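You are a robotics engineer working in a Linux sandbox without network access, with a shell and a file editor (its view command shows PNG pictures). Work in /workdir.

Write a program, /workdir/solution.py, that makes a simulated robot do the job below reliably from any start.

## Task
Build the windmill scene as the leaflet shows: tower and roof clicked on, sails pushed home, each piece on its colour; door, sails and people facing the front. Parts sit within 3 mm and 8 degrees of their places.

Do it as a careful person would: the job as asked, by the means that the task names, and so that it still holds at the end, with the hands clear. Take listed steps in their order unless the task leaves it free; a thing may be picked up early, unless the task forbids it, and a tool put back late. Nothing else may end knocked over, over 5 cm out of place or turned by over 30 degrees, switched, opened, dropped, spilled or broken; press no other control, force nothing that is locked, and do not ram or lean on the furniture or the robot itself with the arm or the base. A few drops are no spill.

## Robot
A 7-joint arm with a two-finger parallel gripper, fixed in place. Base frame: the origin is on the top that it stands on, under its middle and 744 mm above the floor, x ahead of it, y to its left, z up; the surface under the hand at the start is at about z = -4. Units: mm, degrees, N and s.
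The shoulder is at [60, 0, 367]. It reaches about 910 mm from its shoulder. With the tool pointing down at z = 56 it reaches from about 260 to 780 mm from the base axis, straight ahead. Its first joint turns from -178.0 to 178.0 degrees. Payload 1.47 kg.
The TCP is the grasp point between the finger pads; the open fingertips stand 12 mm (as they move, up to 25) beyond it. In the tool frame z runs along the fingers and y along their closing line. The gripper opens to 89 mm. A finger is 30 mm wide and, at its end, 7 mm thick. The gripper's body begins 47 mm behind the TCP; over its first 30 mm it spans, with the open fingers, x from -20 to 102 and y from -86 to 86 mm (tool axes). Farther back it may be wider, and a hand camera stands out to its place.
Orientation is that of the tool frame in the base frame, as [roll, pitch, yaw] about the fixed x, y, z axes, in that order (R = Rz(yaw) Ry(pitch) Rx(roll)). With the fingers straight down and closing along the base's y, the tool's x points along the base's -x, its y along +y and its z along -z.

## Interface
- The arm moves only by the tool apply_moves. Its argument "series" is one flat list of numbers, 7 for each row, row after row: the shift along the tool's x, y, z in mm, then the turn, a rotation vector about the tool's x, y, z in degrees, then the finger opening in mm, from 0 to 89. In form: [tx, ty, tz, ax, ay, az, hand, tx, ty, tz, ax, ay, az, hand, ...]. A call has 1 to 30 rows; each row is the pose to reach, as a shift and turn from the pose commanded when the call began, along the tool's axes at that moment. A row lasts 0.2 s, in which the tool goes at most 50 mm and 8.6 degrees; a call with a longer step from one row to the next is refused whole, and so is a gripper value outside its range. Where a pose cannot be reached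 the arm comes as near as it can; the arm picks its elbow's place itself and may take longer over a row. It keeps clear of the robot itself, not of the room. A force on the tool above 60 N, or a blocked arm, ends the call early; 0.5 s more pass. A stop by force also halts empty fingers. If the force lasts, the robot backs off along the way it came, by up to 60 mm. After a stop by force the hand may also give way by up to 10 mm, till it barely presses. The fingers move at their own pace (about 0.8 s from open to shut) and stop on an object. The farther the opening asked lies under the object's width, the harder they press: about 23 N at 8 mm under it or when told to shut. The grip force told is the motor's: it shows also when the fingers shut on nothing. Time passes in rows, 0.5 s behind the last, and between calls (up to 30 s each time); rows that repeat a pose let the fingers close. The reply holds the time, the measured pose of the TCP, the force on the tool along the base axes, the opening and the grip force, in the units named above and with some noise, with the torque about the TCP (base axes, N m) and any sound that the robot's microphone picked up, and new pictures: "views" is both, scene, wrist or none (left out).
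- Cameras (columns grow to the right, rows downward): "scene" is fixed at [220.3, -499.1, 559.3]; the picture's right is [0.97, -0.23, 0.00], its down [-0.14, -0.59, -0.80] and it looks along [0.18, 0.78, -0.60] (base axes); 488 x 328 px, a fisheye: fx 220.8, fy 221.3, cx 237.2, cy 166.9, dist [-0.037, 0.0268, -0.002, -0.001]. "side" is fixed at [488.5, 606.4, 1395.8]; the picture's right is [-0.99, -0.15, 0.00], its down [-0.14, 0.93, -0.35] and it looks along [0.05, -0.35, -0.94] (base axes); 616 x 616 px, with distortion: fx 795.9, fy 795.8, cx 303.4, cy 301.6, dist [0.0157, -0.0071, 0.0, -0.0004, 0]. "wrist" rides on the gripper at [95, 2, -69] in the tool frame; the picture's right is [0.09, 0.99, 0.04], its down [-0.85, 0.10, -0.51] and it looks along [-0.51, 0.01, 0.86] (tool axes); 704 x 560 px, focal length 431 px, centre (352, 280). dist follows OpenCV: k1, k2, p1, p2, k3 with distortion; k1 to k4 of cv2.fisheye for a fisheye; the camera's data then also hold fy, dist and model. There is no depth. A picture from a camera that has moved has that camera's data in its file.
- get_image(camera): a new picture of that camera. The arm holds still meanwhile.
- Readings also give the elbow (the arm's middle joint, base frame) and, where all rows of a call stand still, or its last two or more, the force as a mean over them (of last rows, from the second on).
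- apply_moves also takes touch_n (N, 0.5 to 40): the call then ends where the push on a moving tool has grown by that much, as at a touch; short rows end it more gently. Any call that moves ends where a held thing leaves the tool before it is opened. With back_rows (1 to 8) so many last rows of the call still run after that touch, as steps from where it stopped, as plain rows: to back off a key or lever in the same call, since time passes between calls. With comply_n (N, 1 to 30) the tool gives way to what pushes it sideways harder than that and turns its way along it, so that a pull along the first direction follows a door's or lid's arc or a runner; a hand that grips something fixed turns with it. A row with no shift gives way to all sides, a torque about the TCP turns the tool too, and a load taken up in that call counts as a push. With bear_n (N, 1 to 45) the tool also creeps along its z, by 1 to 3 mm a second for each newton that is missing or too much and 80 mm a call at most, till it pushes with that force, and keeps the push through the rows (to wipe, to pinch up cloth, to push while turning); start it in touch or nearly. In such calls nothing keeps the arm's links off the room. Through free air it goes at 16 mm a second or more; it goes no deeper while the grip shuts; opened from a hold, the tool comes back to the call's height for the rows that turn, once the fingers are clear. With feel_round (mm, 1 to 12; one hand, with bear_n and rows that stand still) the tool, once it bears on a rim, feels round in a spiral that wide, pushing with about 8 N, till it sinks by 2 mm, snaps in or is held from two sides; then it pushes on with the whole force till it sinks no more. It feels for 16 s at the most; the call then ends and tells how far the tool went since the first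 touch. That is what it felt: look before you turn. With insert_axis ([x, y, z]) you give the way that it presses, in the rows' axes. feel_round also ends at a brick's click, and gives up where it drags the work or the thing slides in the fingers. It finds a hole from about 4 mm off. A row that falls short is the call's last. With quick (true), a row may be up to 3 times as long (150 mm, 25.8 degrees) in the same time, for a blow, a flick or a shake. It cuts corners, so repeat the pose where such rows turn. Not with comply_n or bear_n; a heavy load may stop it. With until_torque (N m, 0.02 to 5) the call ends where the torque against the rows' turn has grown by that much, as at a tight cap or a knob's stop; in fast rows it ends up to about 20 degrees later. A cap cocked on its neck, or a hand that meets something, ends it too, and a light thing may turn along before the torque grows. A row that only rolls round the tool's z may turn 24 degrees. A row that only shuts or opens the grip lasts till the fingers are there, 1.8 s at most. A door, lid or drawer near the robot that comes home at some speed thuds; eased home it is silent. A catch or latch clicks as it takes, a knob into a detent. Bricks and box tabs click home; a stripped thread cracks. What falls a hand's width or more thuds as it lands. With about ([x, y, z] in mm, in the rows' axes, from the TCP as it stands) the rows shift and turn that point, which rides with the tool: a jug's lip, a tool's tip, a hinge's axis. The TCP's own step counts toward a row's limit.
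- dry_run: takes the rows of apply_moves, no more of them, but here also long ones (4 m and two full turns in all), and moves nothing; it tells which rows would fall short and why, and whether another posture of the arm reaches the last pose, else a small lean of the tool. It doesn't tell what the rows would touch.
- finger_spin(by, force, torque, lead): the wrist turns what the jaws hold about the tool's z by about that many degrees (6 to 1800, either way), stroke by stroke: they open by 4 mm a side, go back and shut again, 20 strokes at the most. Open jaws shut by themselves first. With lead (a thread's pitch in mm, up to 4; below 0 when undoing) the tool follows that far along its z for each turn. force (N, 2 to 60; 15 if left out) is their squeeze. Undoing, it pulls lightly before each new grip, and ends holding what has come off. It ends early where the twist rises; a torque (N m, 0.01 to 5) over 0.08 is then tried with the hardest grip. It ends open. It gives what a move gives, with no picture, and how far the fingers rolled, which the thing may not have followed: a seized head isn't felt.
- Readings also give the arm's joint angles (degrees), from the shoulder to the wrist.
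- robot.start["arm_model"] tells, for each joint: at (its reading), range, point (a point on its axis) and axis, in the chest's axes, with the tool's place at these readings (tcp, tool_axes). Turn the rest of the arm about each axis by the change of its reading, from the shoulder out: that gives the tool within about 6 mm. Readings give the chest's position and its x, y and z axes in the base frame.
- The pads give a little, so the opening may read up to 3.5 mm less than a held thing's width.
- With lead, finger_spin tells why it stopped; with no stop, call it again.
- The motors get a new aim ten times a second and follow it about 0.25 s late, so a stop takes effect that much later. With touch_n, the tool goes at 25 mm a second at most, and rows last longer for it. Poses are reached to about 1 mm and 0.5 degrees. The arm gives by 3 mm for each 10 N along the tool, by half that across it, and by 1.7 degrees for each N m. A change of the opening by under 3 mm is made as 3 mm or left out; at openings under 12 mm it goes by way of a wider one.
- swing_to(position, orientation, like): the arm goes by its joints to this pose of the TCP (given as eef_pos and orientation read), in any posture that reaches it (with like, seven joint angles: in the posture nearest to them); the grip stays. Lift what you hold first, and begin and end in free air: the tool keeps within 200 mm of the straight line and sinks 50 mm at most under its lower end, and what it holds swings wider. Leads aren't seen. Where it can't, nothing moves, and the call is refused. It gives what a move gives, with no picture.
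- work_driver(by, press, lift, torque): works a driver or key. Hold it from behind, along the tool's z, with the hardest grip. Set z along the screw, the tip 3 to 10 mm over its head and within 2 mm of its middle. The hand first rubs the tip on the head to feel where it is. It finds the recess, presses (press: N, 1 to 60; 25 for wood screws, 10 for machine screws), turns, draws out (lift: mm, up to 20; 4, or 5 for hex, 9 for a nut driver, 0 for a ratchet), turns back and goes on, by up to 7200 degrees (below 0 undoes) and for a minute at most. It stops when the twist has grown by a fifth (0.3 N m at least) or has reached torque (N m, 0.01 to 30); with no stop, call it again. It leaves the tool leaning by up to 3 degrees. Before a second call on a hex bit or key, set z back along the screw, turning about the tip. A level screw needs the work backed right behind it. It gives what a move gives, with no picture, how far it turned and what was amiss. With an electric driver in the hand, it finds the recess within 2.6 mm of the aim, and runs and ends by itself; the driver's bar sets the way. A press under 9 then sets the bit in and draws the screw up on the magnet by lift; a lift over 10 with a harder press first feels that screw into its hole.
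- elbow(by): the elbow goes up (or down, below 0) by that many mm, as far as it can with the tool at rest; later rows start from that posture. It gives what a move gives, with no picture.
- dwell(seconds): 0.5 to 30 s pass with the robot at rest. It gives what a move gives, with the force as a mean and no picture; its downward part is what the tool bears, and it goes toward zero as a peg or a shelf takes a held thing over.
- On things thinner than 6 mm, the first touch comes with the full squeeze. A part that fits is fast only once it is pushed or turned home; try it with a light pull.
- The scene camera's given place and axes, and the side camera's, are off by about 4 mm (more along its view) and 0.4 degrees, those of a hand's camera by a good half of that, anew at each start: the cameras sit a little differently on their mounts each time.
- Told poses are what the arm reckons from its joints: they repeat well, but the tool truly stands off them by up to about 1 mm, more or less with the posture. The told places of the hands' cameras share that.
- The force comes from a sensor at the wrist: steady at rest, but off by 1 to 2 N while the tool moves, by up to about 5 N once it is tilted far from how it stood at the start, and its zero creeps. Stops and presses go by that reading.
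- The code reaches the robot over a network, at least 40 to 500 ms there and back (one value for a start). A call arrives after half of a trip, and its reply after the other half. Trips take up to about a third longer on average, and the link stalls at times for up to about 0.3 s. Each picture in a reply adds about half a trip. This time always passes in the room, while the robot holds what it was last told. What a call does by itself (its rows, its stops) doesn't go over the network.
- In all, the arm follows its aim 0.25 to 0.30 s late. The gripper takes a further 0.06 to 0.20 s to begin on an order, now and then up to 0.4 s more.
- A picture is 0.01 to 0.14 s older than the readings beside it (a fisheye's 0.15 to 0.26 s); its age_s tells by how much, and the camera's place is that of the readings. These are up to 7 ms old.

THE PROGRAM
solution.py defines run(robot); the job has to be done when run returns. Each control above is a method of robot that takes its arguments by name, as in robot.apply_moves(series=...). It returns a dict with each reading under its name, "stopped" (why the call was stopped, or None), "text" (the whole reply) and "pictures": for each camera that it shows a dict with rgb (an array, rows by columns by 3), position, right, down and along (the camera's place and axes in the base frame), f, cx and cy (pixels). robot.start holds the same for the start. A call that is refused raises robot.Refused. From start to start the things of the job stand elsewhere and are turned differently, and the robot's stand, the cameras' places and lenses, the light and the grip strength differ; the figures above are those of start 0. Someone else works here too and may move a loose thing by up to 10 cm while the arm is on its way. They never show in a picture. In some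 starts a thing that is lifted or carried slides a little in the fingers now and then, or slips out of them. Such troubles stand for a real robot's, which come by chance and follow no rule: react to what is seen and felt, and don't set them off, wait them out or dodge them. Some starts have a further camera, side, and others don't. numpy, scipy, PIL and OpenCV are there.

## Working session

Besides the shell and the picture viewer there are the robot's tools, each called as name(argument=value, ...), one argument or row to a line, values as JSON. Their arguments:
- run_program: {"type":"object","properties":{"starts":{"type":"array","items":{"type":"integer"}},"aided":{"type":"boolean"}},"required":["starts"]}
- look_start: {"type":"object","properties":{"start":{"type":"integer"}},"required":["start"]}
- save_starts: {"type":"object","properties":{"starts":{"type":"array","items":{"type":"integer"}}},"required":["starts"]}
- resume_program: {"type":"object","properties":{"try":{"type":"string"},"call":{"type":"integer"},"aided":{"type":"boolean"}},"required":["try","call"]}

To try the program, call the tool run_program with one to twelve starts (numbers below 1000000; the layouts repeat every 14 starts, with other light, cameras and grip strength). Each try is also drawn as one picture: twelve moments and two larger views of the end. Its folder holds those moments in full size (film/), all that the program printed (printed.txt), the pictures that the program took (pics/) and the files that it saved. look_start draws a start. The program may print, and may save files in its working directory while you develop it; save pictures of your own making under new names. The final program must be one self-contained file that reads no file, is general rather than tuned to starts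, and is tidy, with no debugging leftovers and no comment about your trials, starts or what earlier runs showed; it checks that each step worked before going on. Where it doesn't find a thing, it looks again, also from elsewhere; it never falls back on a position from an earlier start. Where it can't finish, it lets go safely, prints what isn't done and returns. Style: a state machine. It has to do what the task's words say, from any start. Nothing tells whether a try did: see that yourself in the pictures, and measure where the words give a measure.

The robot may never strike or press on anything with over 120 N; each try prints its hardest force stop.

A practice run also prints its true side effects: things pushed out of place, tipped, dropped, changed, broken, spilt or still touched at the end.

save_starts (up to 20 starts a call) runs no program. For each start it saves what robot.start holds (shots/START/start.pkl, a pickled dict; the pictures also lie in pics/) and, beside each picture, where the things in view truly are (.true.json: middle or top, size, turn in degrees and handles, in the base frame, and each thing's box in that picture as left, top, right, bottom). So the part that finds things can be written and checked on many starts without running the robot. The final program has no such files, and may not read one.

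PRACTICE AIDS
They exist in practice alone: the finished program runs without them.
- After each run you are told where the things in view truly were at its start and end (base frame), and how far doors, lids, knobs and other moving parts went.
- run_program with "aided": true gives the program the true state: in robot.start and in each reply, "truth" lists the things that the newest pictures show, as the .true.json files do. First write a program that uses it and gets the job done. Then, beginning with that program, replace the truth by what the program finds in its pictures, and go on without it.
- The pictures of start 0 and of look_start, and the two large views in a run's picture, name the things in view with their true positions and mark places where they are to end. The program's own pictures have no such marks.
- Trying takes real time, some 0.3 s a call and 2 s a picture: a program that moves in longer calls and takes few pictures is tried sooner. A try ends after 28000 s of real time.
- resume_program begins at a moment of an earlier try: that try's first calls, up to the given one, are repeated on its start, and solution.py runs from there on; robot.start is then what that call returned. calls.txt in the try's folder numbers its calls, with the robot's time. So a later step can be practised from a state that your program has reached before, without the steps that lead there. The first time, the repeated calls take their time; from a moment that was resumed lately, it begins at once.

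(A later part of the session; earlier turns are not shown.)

View /workdir/tmp/a.png

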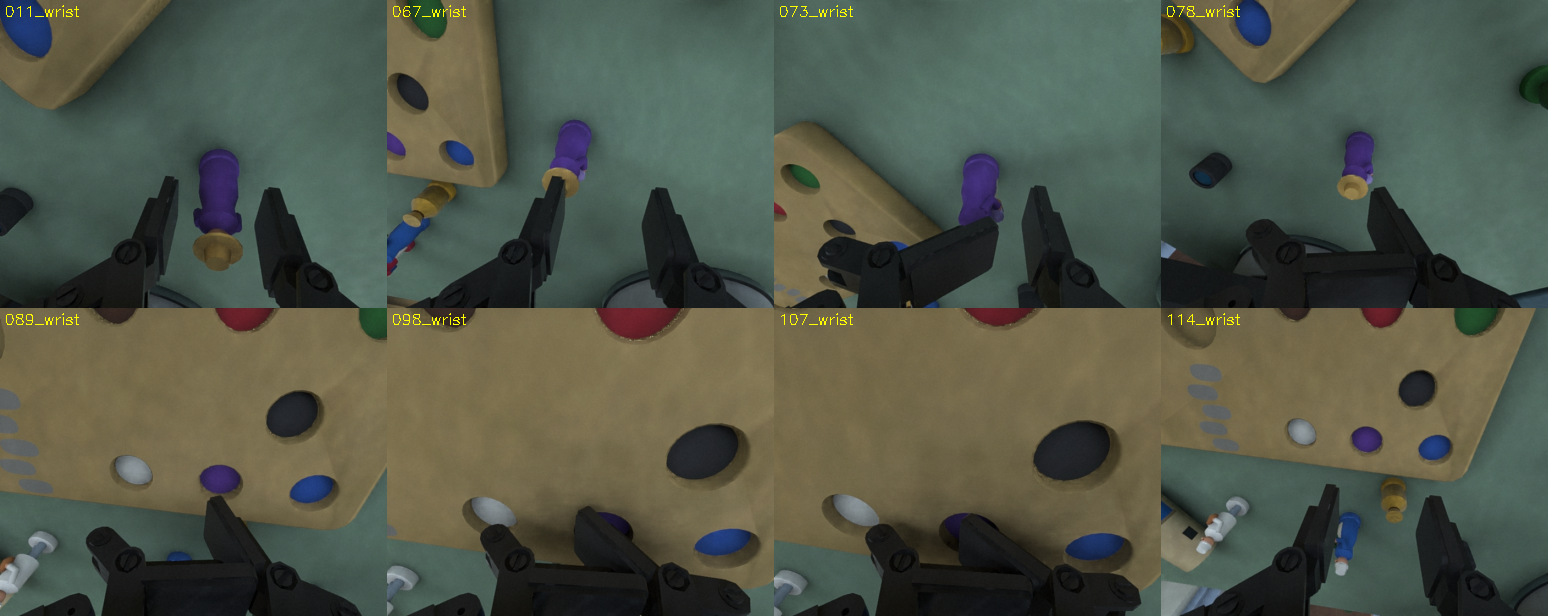

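```bash
cd /workdir && ls -la . src exp tools tmp runs && cat src/00_head.py src/05_paint.py
```

```text
.:
total 52
drwxr-xr-x 10 agent agent 4096 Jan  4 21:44 .
drwxr-xr-x 22 root  root  4096 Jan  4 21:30 ..
drwxr-xr-x  2 agent agent 4096 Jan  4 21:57 exp
drwxr-xr-x  2 agent agent 4096 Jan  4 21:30 pics
drwxr-xr-x  8 agent agent 4096 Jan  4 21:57 runs
drwxr-xr-x 36 agent agent 4096 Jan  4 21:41 shots
-rw-r--r--  1 agent agent 6400 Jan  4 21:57 solution.py
drwxr-xr-x  2 agent agent 4096 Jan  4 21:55 src
drwxr-xr-x  3 agent agent 4096 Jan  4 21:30 start0
drwxr-xr-x  2 agent agent 4096 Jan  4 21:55 tmp
drwxr-xr-x  2 agent agent 4096 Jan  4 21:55 tools

exp:
total 40
drwxr-xr-x  2 agent agent 4096 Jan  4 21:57 .
drwxr-xr-x 10 agent agent 4096 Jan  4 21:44 ..
-rw-r--r--  1 agent agent 1171 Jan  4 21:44 e1.py
-rw-r--r--  1 agent agent 2489 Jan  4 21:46 e2.py
-rw-r--r--  1 agent agent 1839 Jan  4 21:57 e3.py
-rw-r--r--  1 agent agent 4561 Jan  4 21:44 kin0.py
-rw-r--r--  1 agent agent 5350 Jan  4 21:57 kit_dev.py
-rw-r--r--  1 agent agent 3208 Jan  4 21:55 vis_dev.py

runs:
total 32
drwxr-xr-x  8 agent agent 4096 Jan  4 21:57 .
drwxr-xr-x 10 agent agent 4096 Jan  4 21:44 ..
drwxr-xr-x  3 agent agent 4096 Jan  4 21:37 002_start1
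drwxr-xr-x  4 agent agent 4096 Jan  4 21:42 004_start9
drwxr-xr-x  4 agent agent 4096 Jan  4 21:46 005_start9
drwxr-xr-x  4 agent agent 4096 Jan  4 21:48 006_start0
drwxr-xr-x  4 agent agent 4096 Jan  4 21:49 006_start9
drwxr-xr-x  4 agent agent 4096 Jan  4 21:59 007_start9

src:
total 24
drwxr-xr-x  2 agent agent 4096 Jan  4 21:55 .
drwxr-xr-x 10 agent agent 4096 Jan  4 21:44 ..
-rw-r--r--  1 agent agent 2758 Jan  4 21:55 00_head.py
-rw-r--r--  1 agent agent 2587 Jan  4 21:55 05_paint.py
-rw-r--r--  1 agent agent 6821 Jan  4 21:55 10_shape.py

tmp:
total 446556
drwxr-xr-x  2 agent agent      4096 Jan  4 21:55 .
drwxr-xr-x 10 agent agent      4096 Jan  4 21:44 ..
-rw-r--r--  1 agent agent   1103566 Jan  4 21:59 a.png
-rw-r--r--  1 agent agent   1509390 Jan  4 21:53 b.png
-rw-r--r--  1 agent agent 445933574 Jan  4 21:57 cal9.pkl
-rw-r--r--  1 agent agent      2637 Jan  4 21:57 f1.py
-rw-r--r--  1 agent agent   3856494 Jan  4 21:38 sides0.png
-rw-r--r--  1 agent agent   3696970 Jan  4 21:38 sides1.png
-rw-r--r--  1 agent agent   1144487 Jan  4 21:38 sides2.png

tools:
total 36
drwxr-xr-x  2 agent agent 4096 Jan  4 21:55 .
drwxr-xr-x 10 agent agent 4096 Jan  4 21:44 ..
-rw-r--r--  1 agent agent  710 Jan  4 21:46 crops.py
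-rw-r--r--  1 agent agent 4147 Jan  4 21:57 fitdims.py
-rw-r--r--  1 agent agent  689 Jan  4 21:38 lst.py
-rw-r--r--  1 agent agent  622 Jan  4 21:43 mont.py
-rw-r--r--  1 agent agent 1621 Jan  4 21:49 ortho.py
-rw-r--r--  1 agent agent  664 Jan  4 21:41 truthdb.py
"""Builds the windmill scene of the leaflet, seeing with the wrist camera alone.

Lengths are in mm, except those of the kit's parts: these are in kit units (the
hill is 200 long) and the size of a unit is measured on the hill.  A pose is a
4 x 4 matrix.  A part's frame has its origin in the middle of its foot, z along
its axis and its front toward -y.
"""
from collections import Counter, namedtuple
from itertools import product

import cv2
import numpy as np
from scipy.spatial.transform import Rotation

X, Y, Z = np.eye(3)


# ---------------------------------------------------------------- geometry

def unit(v):
    v = np.asarray(v, float)
    return v / np.maximum(np.linalg.norm(v, axis=-1, keepdims=True), 1e-12)


def norm(v):
    return np.linalg.norm(v, axis=-1)


def dot(a, b):
    return (a * b).sum(-1)


def shift(offset):
    """The pose, or poses, of a pure translation."""
    offset = np.asarray(offset, float)
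    pose = np.tile(np.eye(4), offset.shape[:-1] + (1, 1))
    pose[..., :3, 3] = offset
    return pose


def turn(axis, degrees=1.0):
    """The pose, or poses, of a rotation by the rotation vector axis * degrees."""
    vector = np.asarray(axis, float) * np.asarray(degrees, float)[..., None]
    pose = np.tile(np.eye(4), vector.shape[:-1] + (1, 1))
    matrix = Rotation.from_rotvec(vector.reshape(-1, 3), degrees=True).as_matrix()
    pose[..., :3, :3] = matrix.reshape(vector.shape[:-1] + (3, 3))
    return pose


def inverse(pose):
    return np.linalg.inv(pose)


def origin(pose):
    return pose[..., :3, 3]


def rotate(pose, vectors):
    return np.asarray(vectors, float) @ np.swapaxes(pose[..., :3, :3], -1, -2)


def carry(pose, points):
    """Points of a frame, told in the frame that its pose is given in."""
    points = np.asarray(points, float)
    return rotate(pose, points) + (origin(pose)[..., None, :] if points.ndim > 1 else origin(pose))


def turn_of(pose):
    """A pose's rotation vector in degrees."""
    return Rotation.from_matrix(pose[..., :3, :3]).as_rotvec(degrees=True)


def angle_between(a, b):
    return np.degrees(np.arccos(np.clip(dot(unit(a), unit(b)), -1, 1)))


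def bearing(v):
    return np.degrees(np.arctan2(v[..., 1], v[..., 0]))


def heading(degrees):
    a = np.radians(degrees)
    return np.stack([np.cos(a), np.sin(a), 0 * a], -1)


def wrap(degrees, period=360):
    return (degrees + period / 2) % period - period / 2


def swivel(a, b):
    """The shortest rotation that takes direction a to direction b."""
    return turn(unit(np.cross(a, b)), angle_between(a, b))


def twisted(pose, twist, pivot):
    """The pose turned about a pivot by twist[3:] and shifted by twist[:3]."""
    return shift(pivot + twist[:3]) @ turn(twist[3:]) @ shift(-pivot) @ pose


# ---------------------------------------------------------------- colours

# RGB of each paint in a picture that is balanced on the table top.
COLOURS = {
    "table": (80, 102, 92), "plaster": (135, 115, 75), "hollow": (85, 75, 50), "stone": (140, 130, 105),
    "door": (20, 60, 115), "black": (25, 25, 27), "timber": (50, 33, 28), "tile": (135, 60, 50),
    "brass": (85, 70, 20), "axle": (110, 90, 40), "knob": (135, 30, 30), "spar": (65, 40, 28),
    "cloth": (150, 140, 120), "green spot": (30, 90, 45), "green": (25, 55, 25), "brown": (65, 40, 35),
    "red": (130, 25, 40), "yellow": (135, 105, 30), "slate": (35, 37, 42), "white": (160, 162, 160),
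    "purple": (75, 40, 120), "blue": (28, 65, 135), "water": (40, 70, 100), "linen": (135, 130, 115),
    "skin": (140, 100, 80), "grey": (75, 82, 90), "felt": (45, 38, 38), "straw": (155, 125, 70),
    "bread": (125, 80, 40), "lilac": (120, 100, 160), "jug": (35, 85, 35), "paper": (125, 127, 127),
}
PAINT = {name: index for index, name in enumerate(COLOURS)}


def tone_of(rgb):
    """Logarithmic brightness, red against green, and blue against both."""
    mix = np.float32([[1 / 3, 1, -0.5], [1 / 3, -1, -0.5], [1 / 3, 0, 1]])
    return np.log(np.asarray(rgb, np.float32) + 8) @ mix


TONES = tone_of(list(COLOURS.values()))


def misfit(tone, paint):
    """Squared distance from a paint's tone; lenient about shade and saturation, strict about hue."""
    brighter = tone[..., 0] - paint[0]
    strength = norm(paint[1:])
    hue = unit(paint[1:] + 1e-6)
    off = tone[..., 1:] - paint[1:]
    shade = np.maximum(brighter - 0.2, 0) / 0.2 + np.maximum(-brighter - 0.45, 0) / 0.3
    return (shade ** 2 + (off @ hue / (0.07 + 0.2 * strength)) ** 2
            + (off @ [hue[1], -hue[0]] / (0.07 + 0.1 * strength)) ** 2)


def likeness_table():
    """For each paint and each coded colour, how like the paint it is (0 to 1); a last row for no paint."""
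    levels = ((np.arange(48) + 0.5) / 3) ** 2
    tone = tone_of(np.stack(np.meshgrid(levels, levels, levels, indexing="ij"), -1).reshape(-1, 3))
    misfits = np.array([misfit(tone, paint) for paint in TONES], np.float32)
    likeness = np.exp(-misfits / 8) / (1 + np.exp(np.clip((misfits - misfits[PAINT["table"]]) / 2 - 1, -30, 30)))
    likeness[PAINT["table"]] = np.exp(-misfits[PAINT["table"]] / 4)
    return np.vstack([likeness, np.zeros_like(likeness[:1])])


LIKENESS = likeness_table()


def colour_code(rgb):
    level = np.minimum(3 * np.sqrt(np.maximum(rgb, 0)), 47).astype(np.int32)
    return (level[..., 0] * 48 + level[..., 1]) * 48 + level[..., 2]
```

```bash
cd /workdir && cat src/10_shape.py exp/kit_dev.py
```

```text
# ---------------------------------------------------------------- shapes

Faces = namedtuple("Faces", "middle normal area paint across along")
Edges = namedtuple("Edges", "middle tangent left_normal right_normal left_paint right_paint convex")


def pick(rows, chosen):
    return type(rows)(*(column[chosen] for column in rows))


def joined(tables):
    return type(tables[0])(*map(np.concatenate, zip(*tables)))


def skin(grid, paints, closed):
    """Faces and edges of a grid of corner points; a closed grid wraps round."""
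    across = (grid[1:, 1:] + grid[1:, :-1] - grid[:-1, 1:] - grid[:-1, :-1]) / 2
    along = (grid[1:, 1:] - grid[1:, :-1] + grid[:-1, 1:] - grid[:-1, :-1]) / 2
    middle = (grid[1:, 1:] + grid[1:, :-1] + grid[:-1, 1:] + grid[:-1, :-1]) / 4
    normal = np.cross(across, along)
    area, normal = norm(normal), unit(normal)
    paint = np.broadcast_to([PAINT[name] for name in paints], area.shape)
    faces = Faces(*(a.reshape(area.size, *a.shape[2:]) for a in (middle, normal, area, paint, across, along)))
    edges = []
    for axis, sense in ((0, 1), (1, -1)):
        corner, n, p = (np.moveaxis(a, axis, 0) for a in (grid, normal, paint))
        if closed and axis == 0:
            corner, n, p = corner[:-1], np.concatenate([n[-1:], n]), np.concatenate([p[-1:], p])
        else:
            bare = np.full_like(p[:1], -1)
            n, p = np.concatenate([-n[:1], n, -n[-1:]]), np.concatenate([bare, p, bare])
        tangent = sense * (corner[:, 1:] - corner[:, :-1])
        convex = dot(np.cross(n[:-1], n[1:]), tangent) > -1e-9
        table = Edges((corner[:, 1:] + corner[:, :-1]) / 2, tangent, n[:-1], n[1:], p[:-1], p[1:], convex)
        edges.append(pick(table, norm(tangent) > 0.2))
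    return faces, joined(edges)


def resampled(corners, step):
    """A polyline cut into short pieces: their ends, and the side that each lies on."""
    corners = np.asarray(corners, float)
    counts = np.maximum(1, np.round(norm(np.diff(corners, axis=0)) / step + 0.01)).astype(int)
    ends = [np.linspace(a, b, n, endpoint=False) for a, b, n in zip(corners, corners[1:], counts)]
    return np.vstack(ends + [corners[-1:]]), np.repeat(np.arange(len(counts)), counts)


def lathe(*profile, at=(0, 0, 0), axis=Z, arc=180, step=1.3):
    """A turned surface: (radius, height) corners from below, with paints named between them."""
    corners, paints = [], []
    for item in profile:
        if isinstance(item, str):
            paint = item
        else:
            corners.append(item)
            paints.append(paint)
    line, side = resampled(corners, step)
    count = max(2, round(arc / 180 * max(12, 8 * round(line[:, 0].max() * 0.77 / step))))
    spokes = heading(np.linspace(-90 - arc, -90 + arc, count + 1))
    grid = spokes[:, None] * line[:, :1] + Z * line[:, 1:]
    return skin(carry(shift(at) @ swivel(Z, axis), grid), np.array(paints[1:])[side], arc == 180)


def rod(paint, a, b, radius):
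    length = norm(np.subtract(b, a))
    return lathe(paint, (0, 0), (radius, 0), (radius, length), (0, length), at=a, axis=np.subtract(b, a))


def sheet(paint, corner, across, along, step=1.5):
    """A flat rectangle that faces along across x along."""
    u, v = (np.linspace(0, 1, 1 + max(1, round(norm(side) / step + 0.01))) for side in (across, along))
    return skin(np.add(corner, u[:, None, None] * across + v[:, None] * np.asarray(along)), [paint], False)


class Shape:
    """What a part looks like: coloured patches, outline edges, and cells that block the view."""

    def __init__(self, skins, cell=0.5):
        faces, self.edges = (joined(tables) for tables in zip(*skins))
        self.hull = faces.middle[::3]
        self.patches = self.thinned(faces)
        self.cell = cell
        self.low = faces.middle.min(0) - 8 * cell
        self.cells = np.full(((faces.middle.max(0) - self.low) / cell + 9).astype(int), -1, np.int8)
        grid = np.linspace(-0.5, 0.5, 2 + int(1.3 * max(norm(faces.across).max(), norm(faces.along).max()) / cell))
        for u, v, depth in product(grid, grid, (2.2, 1.1)):
            inside = faces.middle + u * faces.across + v * faces.along - depth * cell * faces.normal
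            self.cells[self.cell_of(inside)] = faces.paint
        self.march = cell * np.arange(1, min(max(self.cells.shape), 110), 1.2)

    @staticmethod
    def thinned(faces):
        """A sample of the faces in which small coloured areas weigh more than their share."""
        random, sample = np.random.default_rng(0), []
        for paint in np.unique(faces.paint):
            own = pick(faces, faces.paint == paint)
            weight = (own.area.sum() / faces.area.sum()) ** 0.6
            count = int(40 + 300 * weight)
            chosen = random.choice(len(own.area), count, p=own.area / own.area.sum())
            sample.append(pick(own, chosen)._replace(area=np.full(count, weight / count)))
        return joined(sample)

    def cell_of(self, points):
        index = np.clip(((points - self.low) / self.cell).astype(int), 0, np.array(self.cells.shape) - 1)
        return tuple(np.moveaxis(index, -1, 0))

    def paint_met(self, starts, directions):
        """The first paint that each ray meets, or -1."""
        met = self.cells[self.cell_of(starts[:, None] + directions[:, None] * self.march[:, None])]
        return met[np.arange(len(met)), (met >= 0).argmax(1)]

    def patches_seen(self, eye):
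        """The patches in view of an eye, with their areas foreshortened."""
        to_eye = unit(eye - self.patches.middle)
        facing = dot(to_eye, self.patches.normal)
        seen = pick(self.patches._replace(area=self.patches.area * facing), facing > 0.25)
        return pick(seen, self.paint_met(seen.middle + self.cell * seen.normal, to_eye[facing > 0.25]) < 0)

    def outline_seen(self, eye):
        """The edges at which an eye sees the colour change, and the paints to their left and right."""
        e = self.edges
        to_eye = unit(eye - e.middle)
        left = np.where(dot(e.left_normal, to_eye) > 0, e.left_paint, -1)
        right = np.where(dot(e.right_normal, to_eye) > 0, e.right_paint, -1)
        index = np.flatnonzero((left != right) & (e.convex | (np.minimum(left, right) >= 0)))
        e, to_eye, left, right = pick(e, index), to_eye[index], left[index], right[index]
        side = (left < 0).astype(float) - (right < 0)
        outward = unit(unit(np.cross(to_eye, e.tangent)) * side[:, None] + (e.left_normal + e.right_normal) / 4)
        probe = e.middle + 1.3 * self.cell * outward
        behind = self.paint_met(probe, -to_eye)
        left, right = np.where(left < 0, behind, left), np.where(right < 0, behind, right)
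        seen = (self.paint_met(probe + self.cell * to_eye, to_eye) < 0) & (left != right)
        return index[seen], left[seen], right[seen]

def figure_skins(coat, legs, hat, brim, *load):
    """A clay figure: a man, or without legs a woman, with a load in the hands."""
    skins = [lathe(coat, (0, 0), (7.5, 0), (8, 0.6), (8, 4.5), (7.4, 5), (0, 5))]
    if legs:
        skins += [lathe(legs, (~2.5, 5), (~2.8, 15.4), at=(side * ~3.0, 0, 0)) for side in (-1, 1)]
        skins += [lathe(coat, (0, 15.4), (~6.7, ~15.4), (~6.2, 22), (~6.1, ~30.1), (3.2, ~33.4))]
    else:
        skins += [lathe(coat, (~7.2, 5), (~6.8, 16), (~5.4, 22), (~5.7, ~30.1), (3.2, ~33.5)),
                  lathe("linen", (~7.3, ~7.5), (~7.0, 16), (~6.1, 20.5), arc=~43.9)]
    skins += [lathe("skin", (~2.8, 33.4), (~3.6, 35.0), (3.8, 38), hat, (brim, ~37.7), (brim, ~38.5),
                    (~3.5, 38.8), (~2.9, ~41.9), (0, 42))]
    for side in (-1, 1):
        elbow, hand = (side * ~5.9, ~-2.8, ~23.8), (side * ~2.9, ~-6.3, ~22.9)
        skins += [rod(coat, (side * ~5.2, 0, 29.5), elbow, 1.8), rod(coat, elbow, hand, 1.6),
                  lathe("skin", (0, -1.8), (1.6, -0.8), (1.6, 0.8), (0, 1.8), at=hand)]
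    return skins + [lathe(*load, at=(0, ~-7.3, 0))]


def hill_skins():
    quarter = np.linspace(0, 90, 7)
    corner = ~9.4
    long, wide = 100 - corner, ~47.7 - corner
    rim = [[x, y, 90 * i + a] for i, (x, y) in enumerate([(long, wide), (-long, wide), (-long, -wide), (long, -wide)])
           for a in quarter] + [[long, wide, 360]]
    rim = resampled(np.multiply(rim, [1, 1, 0.1]), 2.5)[0]
    flank = np.array([(0, 0), (0, 3), (0, 6), (0, 9), (0, ~12.6), (~-1.2, 14)])
    grid = (rim * [1, 1, 0])[:, None] + heading(10 * rim[:, 2])[:, None] * (corner + flank[:, :1]) + Z * flank[:, 1:]
    skins = [skin(grid, ["plaster"], True)]
    top, edges = sheet("plaster", (-95, -44, HILL_TOP), 190 * X, 88 * Y, step=0.8)
    hollows = [(SOCKET, "hollow", ~13.6, SOCKET_FLOOR)] + [(at, paint, ~8.4, SPOT_FLOOR) for at, paint in SPOTS.values()]
    for at, paint, radius, floor in hollows:
        top = pick(top, norm(top.middle[:, :2] - at) > radius + 0.7)
        skins.append(lathe("plaster", (radius + 1, HILL_TOP), (radius, HILL_TOP), (radius, floor),
                           paint, (0, floor), at=(*at, 0)))
    return skins + [(top, pick(edges, slice(0)))]


def tower_skins():
    return [lathe("stone", (0, 0), (~12.8, 0), (~12.9, 0.8), (~12.8, 7), (~17.0, ~6.9), (~15.6, 73), (~10.8, 73),
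                  "hollow", (10.5, 65), (0, 65)),
            lathe("door", (~17.4, ~7.7), (~16.8, ~29.2), arc=~20.7),
            lathe("black", (16.3, ~45.8), (16.1, ~54.9), arc=~12.7)]


def roof_skins():
    return [lathe("timber", (0, 0), (~9.9, 0), (~10.0, 0.8), (10, 6), (~15.8, ~6.0), (~15.8, 20.8),
                  "tile", (~17.5, ~20.8), (~17.4, ~21.4), (~0.6, ~40.6), (0, 41)),
            lathe("brass", (~5.0, 0), (~3.8, 0), "timber", (0, 0), at=(0, ~-16.1, ~13.3), axis=-Y, step=0.8)]


def sails_skins():
    skins = [lathe("axle", (0, 0), (~3.1, 0), (~3.1, 22), "knob", (~4.7, ~22.2), (~4.5, 26), (~5.7, ~26.2), (~5.5, ~39.6),
                   (~2.5, 42), (0, 42))]
    for angle in range(45, 360, 90):
        out, side = heading(angle), heading(angle + 90)
        spar = ~28.5
        root = ~15.0
        skins += [rod("spar", 5 * out + spar * Z, ~47.8 * out + spar * Z, ~1.4),
                  sheet("cloth", root * out + 1.2 * side + ~28.5 * Z, (~48.2 - root) * out, ~11.8 * side + ~-2.0 * Z)]
    return skins


HILL_TOP, SPOT_FLOOR, SOCKET_FLOOR = 14, ~9.9, 6
SOCKET = (~-36.4, ~20.5)
SPOTS = {
    "left cypress": ((~-80.9, ~29.3), "green spot"), "right cypress": ((~80.9, ~29.4), "green spot"),
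    "shepherd": ((~10.6, ~29.4), "brown"), "drummer": ((~45.7, ~29.4), "red"),
    "sack": ((~-81.1, ~-29.2), "yellow"), "well": ((~65.6, ~-1.0), "slate"),
    "miller": ((~10.6, ~-29.3), "white"), "lavender seller": ((~45.7, ~-29.2), "purple"), "water carrier": ((~80.9, ~-29.3), "blue"),
}
SKINS = {
    "hill": hill_skins, "tower": tower_skins, "roof": roof_skins, "sails": sails_skins,
    "cypress": lambda: [lathe("green spot", (0, 0), (7.5, 0), (8, 0.6), (8, 4.5), (7.4, 5), (2.4, 5), "timber", (2.4, 8), "green", (~3.9, ~7.9),
                              (~7.1, ~13.6), (~7.8, ~27.4), (~6.7, ~43.2), (~3.5, ~57.0), (~0.5, ~65.3), (0, 65.6))],
    "sack": lambda: [lathe("yellow", (0, 0), (7.5, 0), (8, 0.6), (8, 4.5), (7.2, 5), (~7.6, 8), (~7.5, ~17.2), (~2.9, ~22.4), (~4.6, ~26.6), (0, 27))],
    "well": lambda: [lathe("slate", (0, 0), (7.5, 0), (~7.9, 0.6), (~7.8, ~16.9), (7.3, ~17.3), (~6.0, 17.5), (5.7, ~15.7), "water", (0, 15.5))],
    "miller": lambda: figure_skins("white", "grey", "white", ~4.0, "bread", (0, ~17.0), (~2.0, 18), (~3.0, 21), (~1.6, 25.5), (0, ~26.4)),
    "shepherd": lambda: figure_skins("brown", "slate", "felt", ~6.0, "white", (0, ~18.0), (~2.2, 19), (~3.3, 22), (~2.3, 24.5), (0, ~25.4)),
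    "drummer": lambda: figure_skins("red", "linen", "black", ~5.4, "blue", (0, 15), (~3.0, ~16.0), (~3.1, ~21.5), "linen", (3.6, ~22.0), (0, 22)),
    "lavender seller": lambda: figure_skins("purple", None, "straw", ~6.4, "bread", (0, 16.5), (~2.2, ~17.7), (~2.8, ~21.8),
                                            "lilac", (~3.3, 23.5), (~2.8, 25.5), (0, ~26.5)),
    "water carrier": lambda: figure_skins("blue", None, "white", ~4.1, "jug", (0, 17), (~1.7, ~17.2), (~3.1, ~20.7), (~1.3, 24.5), (~1.9, ~26.0), (0, 26.5)),
}
```

```bash
cd /workdir && cat exp/vis_dev.py exp/kin0.py exp/e3.py tools/fitdims.py tools/truthdb.py
```

```text
class View:
    def __init__(self, picture, fix=np.eye(4), gain=None):
        self.told = shift(picture["position"])
        self.told[:3, :3] = Rotation.from_matrix(np.stack([picture[k] for k in ("right", "down", "along")], 1)).as_matrix()
        self.focal, self.centre = picture["f"], np.array([picture["cx"], picture["cy"]])-0.5
        self.pose = self.told @ fix
        self.rgb = picture["rgb"].astype(np.float32)*(1 if gain is None else gain)
        self.free = np.ones(self.rgb.shape[:2], np.uint8)
    def pixels(self, points, pose=None):
        local = carry(inverse(self.pose if pose is None else pose), points)
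        return self.centre + self.focal * local[..., :2] / np.maximum(local[..., 2:], 1)
    def shows(self, px):
        i = np.round(px).astype(int); h, w = self.free.shape
        ok = (i[..., 0] > 3) & (i[..., 0] < w - 4) & (i[..., 1] > 3) & (i[..., 1] < h - 4)
        return ok & (self.free[np.clip(i[..., 1], 0, h - 1), np.clip(i[..., 0], 0, w - 1)] > 0)

Matches = namedtuple("Matches", "index pixel normal weight")

def match_outline(view, shape, frame, reach):
    """For each outline edge in view, the best fitting change of colour within reach pixels of it."""
    index, left, right = shape.outline_seen(carry(inverse(frame), origin(view.pose)))
    middle, tangent = shape.edges.middle[index], shape.edges.tangent[index]
    pixel = view.pixels(carry(frame, middle))
    run = view.pixels(carry(frame, middle + tangent / 2)) - view.pixels(carry(frame, middle - tangent / 2))
    normal = unit(run)[:, ::-1] * [-1, 1]
    ok = view.shows(pixel) & (norm(run) > 0.2)
    index, left, right, pixel, run, normal = (a[ok] for a in (index, left, right, pixel, run, normal))
    if not len(index):
        return Matches(index, pixel, normal, np.zeros(0))
    steps = np.arange(-reach - 2, reach + 2.1, 0.5)
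    line = pixel[:, None] + steps[:, None] * normal[:, None]
    colour = np.mean([cv2.remap(view.rgb, np.float32(line + k * unit(run)[:, None]), None, cv2.INTER_LINEAR)
                      for k in (-1, 0, 1)], 0)
    change = colour[:, 5:-1] - colour[:, 1:-5]
    grey = change.mean(2, keepdims=True)
    slope = norm(0.6 * grey + 1.5 * (change - grey))
    before, here, after = slope[:, :-2], slope[:, 1:-1], slope[:, 2:]
    contrast = here / (colour[:, 4:-4].mean(2) + 25)
    code = colour_code(colour)
    agreement = 0
    for paint, own, other in ((left, code[:, :-8], code[:, 8:]), (right, code[:, 8:], code[:, :-8])):
        agreement = agreement + LIKENESS[paint[:, None], own] * (1 - 0.8 * LIKENESS[paint[:, None], other])
    agreement /= ((left >= 0).astype(int) + (right >= 0))[:, None]
    merit = (here >= before) * (here > after) * contrast ** 2 / (contrast ** 2 + 0.12 ** 2) * np.sqrt(0.02 + agreement)
    row, best = np.arange(len(index)), (merit * np.exp(-0.5 * (steps[4:-4] / reach) ** 2)).argmax(1)
    before, here, after = before[row, best], here[row, best], after[row, best]
    fine = np.clip(0.25 * (after - before) / np.maximum(2 * here - before - after, 1e-6), -0.25, 0.25)
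    found = pixel + (steps[4:-4][best] + fine)[:, None] * normal
    return Matches(index, found, normal, merit[row, best] * np.minimum(norm(run), 3) / 3)
import numpy as np, pickle, time
from scipy.spatial.transform import Rotation as Rot
def unit(v):
    v=np.asarray(v,float); return v/np.linalg.norm(v,axis=-1,keepdims=True)
class Kin:
    def __init__(s,start):
        m=start['arm_model']; s.at=np.radians(m['at']); s.lim=np.radians(m['range'])
        o=np.array(start['chest position'],float)
        s.pt=np.array(m['point'])+o; s.ax=unit(m['axis']); s.tcp=np.array(m['tcp'])+o
        s.R0=Rot.from_euler('xyz',start['orientation'],degrees=True).as_matrix()
        s.K=np.array([np.cross(np.eye(3),a) for a in s.ax])
    def fk(s,q):
        q=np.atleast_2d(q); n=len(q); R=np.tile(np.eye(3),(n,1,1)); t=np.zeros((n,3)); P=[];A=[]
        for i in range(7):
            P.append(R@s.pt[i]+t); A.append(R@s.ax[i])
            d=(q[:,i]-s.at[i])[:,None,None]; Ri=np.eye(3)+np.sin(d)*s.K[i]+(1-np.cos(d))*(s.K[i]@s.K[i])
            R=R@Ri; t=P[-1]-R@s.pt[i]
        return R@s.tcp+t,R@s.R0,np.stack(P,1),np.stack(A,1)
    def ik(s,p,R):
        az=np.arctan2(p[1],p[0]-60); q=np.array([[az,.3,0,2.0,0,.8,0]])
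        _,R1,_,A=s.fk(q); q[0,6]=np.arctan2(np.cross(R1[0,:,1],R[:,1])@A[0,6],R1[0,:,1]@R[:,1])
        for it in range(100):
            p1,R1,P,A=s.fk(q)
            e=np.r_[(p-p1[0])/300,Rot.from_matrix(R@R1[0].T).as_rotvec()]
            J=np.vstack([np.cross(A[0],p1[0]-P[0]).T/300,A[0].T])
            Ji=J.T@np.linalg.inv(J@J.T+1e-4*np.eye(6))
            g=-q[0]*[0,0,.3,0,.3,0,0]
            d=Ji@e+(g-Ji@J@g)*(it<90); d*=min(1,.3/np.abs(d).max())
            q=q+d; q[0,6]=(q[0,6]+np.pi)%(2*np.pi)-np.pi
        ok=np.abs(e).max()<2e-3 and (q[0]>s.lim[:,0]+.05).all() and (q[0]<s.lim[:,1]-.05).all()
        return q[0],ok
CAMP=np.array([95.,2,-69]); CAMA=np.array([-0.51,0.01,0.86])
def toolR(az,tilt):
    a=np.radians(az); e=np.radians(90-tilt)
    z=np.array([np.cos(a)*np.cos(e),np.sin(a)*np.cos(e),-np.sin(e)])
    y=np.array([-np.sin(a),np.cos(a),0]); return np.stack([np.cross(y,z),y,z],1)
def lookpose(target,az,el,dist):
    R=toolR(az,59.3-el)
    return np.array(target)-R@CAMA*dist-R@CAMP,R
class Arm:
    def __init__(s,robot):
        s.r=robot; s.K=Kin(robot.start); s.g=89; s.upd(robot.start); s.p=s.mp; s.R=s.mR; s.pics=[]
    def upd(s,r):
        s.last=r; s.mp=np.array(r['eef_pos'],float); s.mR=Rot.from_euler('xyz',r['orientation'],degrees=True).as_matrix(); s.q=np.radians(r['joint angles'])
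    def swing(s,p,R):
        p=np.array(p,float)
        q,ok=s.K.ik(p,R)
        if not ok: print('no ik',p.round(),np.degrees(q).round()); return False
        q0=s.q; n=int(np.ceil(np.abs(q-q0)[:6].max()/1.0+1e-6))
        for i in range(1,n+1):
            qi=q0+(q-q0)*i/n; pi,Ri,_,_=s.K.fk(qi); t0=s.last['time_s']
            try: r=s.r.swing_to(position=pi[0].tolist(),orientation=Rot.from_matrix(Ri[0]).as_euler('xyz',degrees=True).tolist(),like=np.degrees(qi).tolist())
            except s.r.Refused as e: print('refused',e,p.round(),np.degrees(q).round()); return False
            s.upd(r); s.p=pi[0]; s.R=Ri[0]
            print('swing',np.degrees(qi).round(),'dq',np.degrees(s.q-qi).round(1),'dp',(s.mp-s.p).round(1),'dt %.1f'%(r['time_s']-t0),r['stopped'],r['contact_force'])
        return True
    def go(s,p,R=None,g=None,step=45,hold=0,**kw):
        g=s.g if g is None else g; R=s.R if R is None else R
        p=np.array(p,float)
        d=s.R.T@(p-s.p); rv=Rot.from_matrix(s.R.T@R).as_rotvec(degrees=True)
        n=int(max(1,np.ceil(np.linalg.norm(d)/step),np.ceil(np.linalg.norm(rv)/8)))
        rows=[list(d*(i+1)/n)+list(rv*(i+1)/n)+[g] for i in range(n)]; rows+=rows[-1:]*hold
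        q0=s.q
        s.upd(s.r.apply_moves(series=[float(x) for r in rows for x in r],**kw)); s.p=p; s.R=R; s.g=g
        r=s.last
        print('go',p.round(1),'dp',(s.mp-p).round(1),'dq',np.degrees(s.q-q0).round(),'F',r['contact_force'],'w',r['grip_width'],r['gripper_force'],{k:v for k,v in r.items() if k not in('text','time_s','eef_pos','orientation','contact_force','moment','grip_width','gripper_force','joint angles','elbow','chest position','chest axes','pictures','truth',"joints allow a turn about the tool's z of") and v is not None})
        if r['stopped']: s.p=s.mp; s.R=s.mR
        return r
    def pic(s,tag,cam='wrist'):
        r=s.r.get_image(camera=cam); d=dict(r['pictures'][cam]); d.update(tag=tag,cam=cam,p=s.mp,R=s.mR,q=s.q,truth=r.get('truth'),w=s.last['grip_width']); s.pics.append(d); return d
    def save(s): pickle.dump(s.pics,open('pics.pkl','wb'))
def find(robot,w): return [t for t in robot.start['truth'] if w in t['name']][0]
import sys
def tip(w): return 11.5+np.sqrt(55**2-(35.5-(88.8-w)/2)**2)-42
def run(robot):
    sys.stdout=open('log.txt','w',buffering=1)
    A=Arm(robot); s=1.733; tz=-8.3
    def truth(n):
        d=A.pic(n); t=[t for t in d['truth'] if n in t['name']]
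        print('   TRUTH',[(x['centre'],x['yaw'],x['tilt']) for x in t]); return t[0] if t else None
    def hop(p,R,g=None,h=230):
        if A.p[2]<h-10: A.go([*A.p[:2],h])
        A.swing([p[0],p[1],max(p[2],h)],R)
        A.go(A.p,g=g,hold=3)
        A.go(p)
    # grip tests on the lavender seller
    c=np.array([294.6,-43.8]); yaw=-81
    for rel,zt in [(90,20),(60,20),(45,20),(20,20),(0,20),(45,28),(0,28),(90,28),(45,35),(45,40),(0,1)]:
        R=toolR(yaw+rel+180,0)
        if A.p[2]>200: hop([*c,130],R,45)
        A.go([*c,tz+44*s+24],R); A.go([*c,tz+zt*s+24],R,hold=1)
        print('GRIP rel',rel,'ztip',zt); A.go(A.p,g=0,hold=3); A.go(A.p,g=45,hold=3); truth('purple la')
    A.go([*c,tz+20*s+24],toolR(yaw+270,0)); A.go(A.p,g=0,hold=3); A.go(A.p+[0,0,60],hold=2); truth('purple la')
    Hc=np.array([486.3,141.6]); a=np.radians(-128.9); Hx=np.array([np.cos(a),np.sin(a)]); Hy=np.array([-Hx[1],Hx[0]])
    spot=Hc+s*(45.7*Hx-29.3*Hy)
    for off in (1.5,2.5,4):
        p=np.r_[spot+[off,0],tz+34*s+24+6]
        if off==1.5: hop(p,toolR(-128.9+270,0))
        A.go(p,hold=1); print('PLACE off',off)
        A.go(p-[0,0,16],step=1,touch_n=3); print(robot.dwell(seconds=.5)['contact_force'],A.mp[2]-(tz+30*s+24)); truth('purple la')
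        if off>2:
            A.go(A.p,hold=4,bear_n=8,feel_round=5); print(A.mp-np.r_[spot,tz+30*s+24]); truth('purple la'); A.p=A.mp; A.R=A.mR
        A.go(A.p+[0,0,15],hold=2)
    p=np.r_[spot,tz+34*s+24+6]; A.go(p,hold=1); A.go(p-[0,0,16],step=1,touch_n=3); A.go(A.p,g=45,hold=3); A.go(A.p+[0,0,60]); truth('purple la')
    A.save()
import re,sys,pickle,json
sys.path.insert(0,'/workdir/tools')
from ortho import tile
for f in ('src/00_head.py','src/05_paint.py','src/10_shape.py','exp/vis_dev.py'): exec(open('/workdir/'+f).read())
SRC=open('/workdir/exp/kit_dev.py').read()
P0=np.array([float(m) for m in re.findall(r'~(-?[\d.]+)',SRC)])
cnt=iter(range(999)); CODE=compile(re.sub(r'~(-?[\d.]+)',lambda m:f'PP[{next(cnt)}]',SRC),'kit','exec')
class Rec:
    def __init__(s,p): s.p=p; s.used=set()
    def __getitem__(s,i): s.used.add(i); return s.p[i]
def skins(kind,P):
    g=dict(globals()); r=g['PP']=Rec(P); exec(CODE,g)
    if kind!='hill': r.used=set()
    return g['SKINS'][kind](),r.used
def overlay(v,shape,frame,m=None,half=None,size=380):
    idx,l,r=shape.outline_seen(carry(inverse(frame),origin(v.pose))); px=v.pixels(carry(frame,shape.edges.middle[idx]))
    c=(px.max(0)+px.min(0))/2; h=half or (px.max(0)-px.min(0)).max()/2+8; k=size/(2*h)
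    A=np.array([[k,0,-k*(c[0]-h)],[0,k,-k*(c[1]-h)]])
    im=cv2.warpAffine((255*np.clip(v.rgb[:,:,::-1]/255,0,1)**.7).astype(np.uint8),A,(size,size),flags=cv2.INTER_CUBIC)
    for p in px@A[:,:2].T+A[:,2]: cv2.circle(im,(int(p[0]*8),int(p[1]*8)),5,(0,255,255),-1,cv2.LINE_AA,3)
    return im[::-1,::-1]
VO={}
def bundle(objs,fixes,scales,P,reaches,sig=0.5):
    # objs: dict(kind,pose,views,basis(k x 6),start)
    starts=sorted(fixes)
    for reach,dims in reaches:
        kinds={o['kind'] for o in objs}; SH={}; DE={}
        for k in kinds:
            sk,used=skins(k,P); SH[k]=Shape(sk); DE[k]={}
            if dims:
                for i in used:
                    Q=P.copy(); Q[i]+=1e-5; e=joined([s[1] for s in skins(k,Q)[0]]).middle
                    if e.shape==SH[k].edges.middle.shape: DE[k][i]=(e-SH[k].edges.middle)/1e-5
        n=len(P); off={s:n+7*i for i,s in enumerate(starts)}; n+=7*len(starts)
        for o in objs: o['o']=n; n+=len(o['basis'])
        keys=sorted({tuple(origin(v.told)) for o in objs for v in o['views']}); nv=n; vo={k:n+3*i for i,k in enumerate(keys)}; n+=3*len(keys)
        for k in keys: VO.setdefault(k,np.zeros(3))
        rows=[];res=[];wts=[]
        for o in objs:
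            sh=SH[o['kind']]; s=scales[o['start']]; fix=fixes[o['start']]
            for v in o['views']:
                key=tuple(origin(v.told)); v.pose=shift(VO[key])@v.told@fix
                m=match_outline(v,sh,o['pose']@np.diag([s,s,s,1]),reach)
                if not len(m.index): continue
                pts=sh.edges.middle[m.index]
                def f(pts=pts,pose=o['pose'],s=s,fix=fix,t=VO[key]): return dot(v.pixels(carry(pose,pts*s),shift(t)@v.told@fix)-m.pixel,m.normal)
                r=f(); J=np.zeros((len(r),n),np.float32); e=1e-4
                for i,d in DE[o['kind']].items(): J[:,i]=(f(pts=pts+e*d[m.index])-r)/e
                for i in range(6): J[:,off[o['start']]+i]=(f(fix=fix@twisted(np.eye(4),e*np.eye(6)[i],np.zeros(3)))-r)/e
                J[:,off[o['start']]+6]=(f(s=s+e)-r)/e
                for i,b in enumerate(o['basis']): J[:,o['o']+i]=(f(pose=twisted(o['pose'],e*b,origin(o['pose'])))-r)/e
                for i in range(3): J[:,vo[key]+i]=(f(t=VO[key]+e*np.eye(3)[i])-r)/e
                rows.append(J);res.append(r);wts.append(m.weight)
        J=np.vstack(rows); r=np.concatenate(res); w=np.concatenate(wts)
        pr=np.full(n,1e-2); pr[:len(P)]=1/sig**2; g=np.zeros(n); g[:len(P)]=(P-P0)/sig**2
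        d=np.zeros(n); pr[nv:]=20; g[nv:]=20*np.concatenate([VO[k] for k in keys])
        for it in range(6):
            rr=r+J@d; ww=w/(1+(rr/(max(.5,reach/(2+it))))**2)
            d=-np.linalg.solve((J.T*ww)@J+np.diag(pr),(J.T*ww)@r+g)
        print('reach',reach,'n',len(r),'med',np.median(np.abs(rr[w>.2])).round(3))
        P=P+d[:len(P)]
        for k in keys: VO[k]=VO[k]+d[vo[k]:vo[k]+3]
        for s in starts: fixes[s]=fixes[s]@twisted(np.eye(4),d[off[s]:off[s]+6],np.zeros(3)); scales[s]+=d[off[s]+6]
        for o in objs: o['pose']=twisted(o['pose'],d[o['o']:o['o']+len(o['basis'])]@o['basis'],origin(o['pose']))
    return P,SH
def render_src(P,mark=''):
    c=iter(P); return re.sub(r'~(-?[\d.]+)',lambda m:mark+'%.1f'%next(c),SRC)
import json,glob,os,collections
import numpy as np
def layout(L):
    T=[]
    for d in glob.glob('/workdir/shots/*'):
        s=int(os.path.basename(d))
        if s%14!=L: continue
        for f in glob.glob(d+'/pics/*.true.json'):
            for t in json.load(open(f))['things']:
                if not any(u['name']==t['name'] and np.linalg.norm(np.array(u.get('centre',u.get('top')))-t.get('centre',t.get('top')))<22 for u in T): T.append(t)
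    return T
if __name__=='__main__':
    for L in range(14):
        for t in layout(L):
            if not any(w in t['name'] for w in ('figure','clay','mill ','plaster','sail cross')):
                print(L,t)
```

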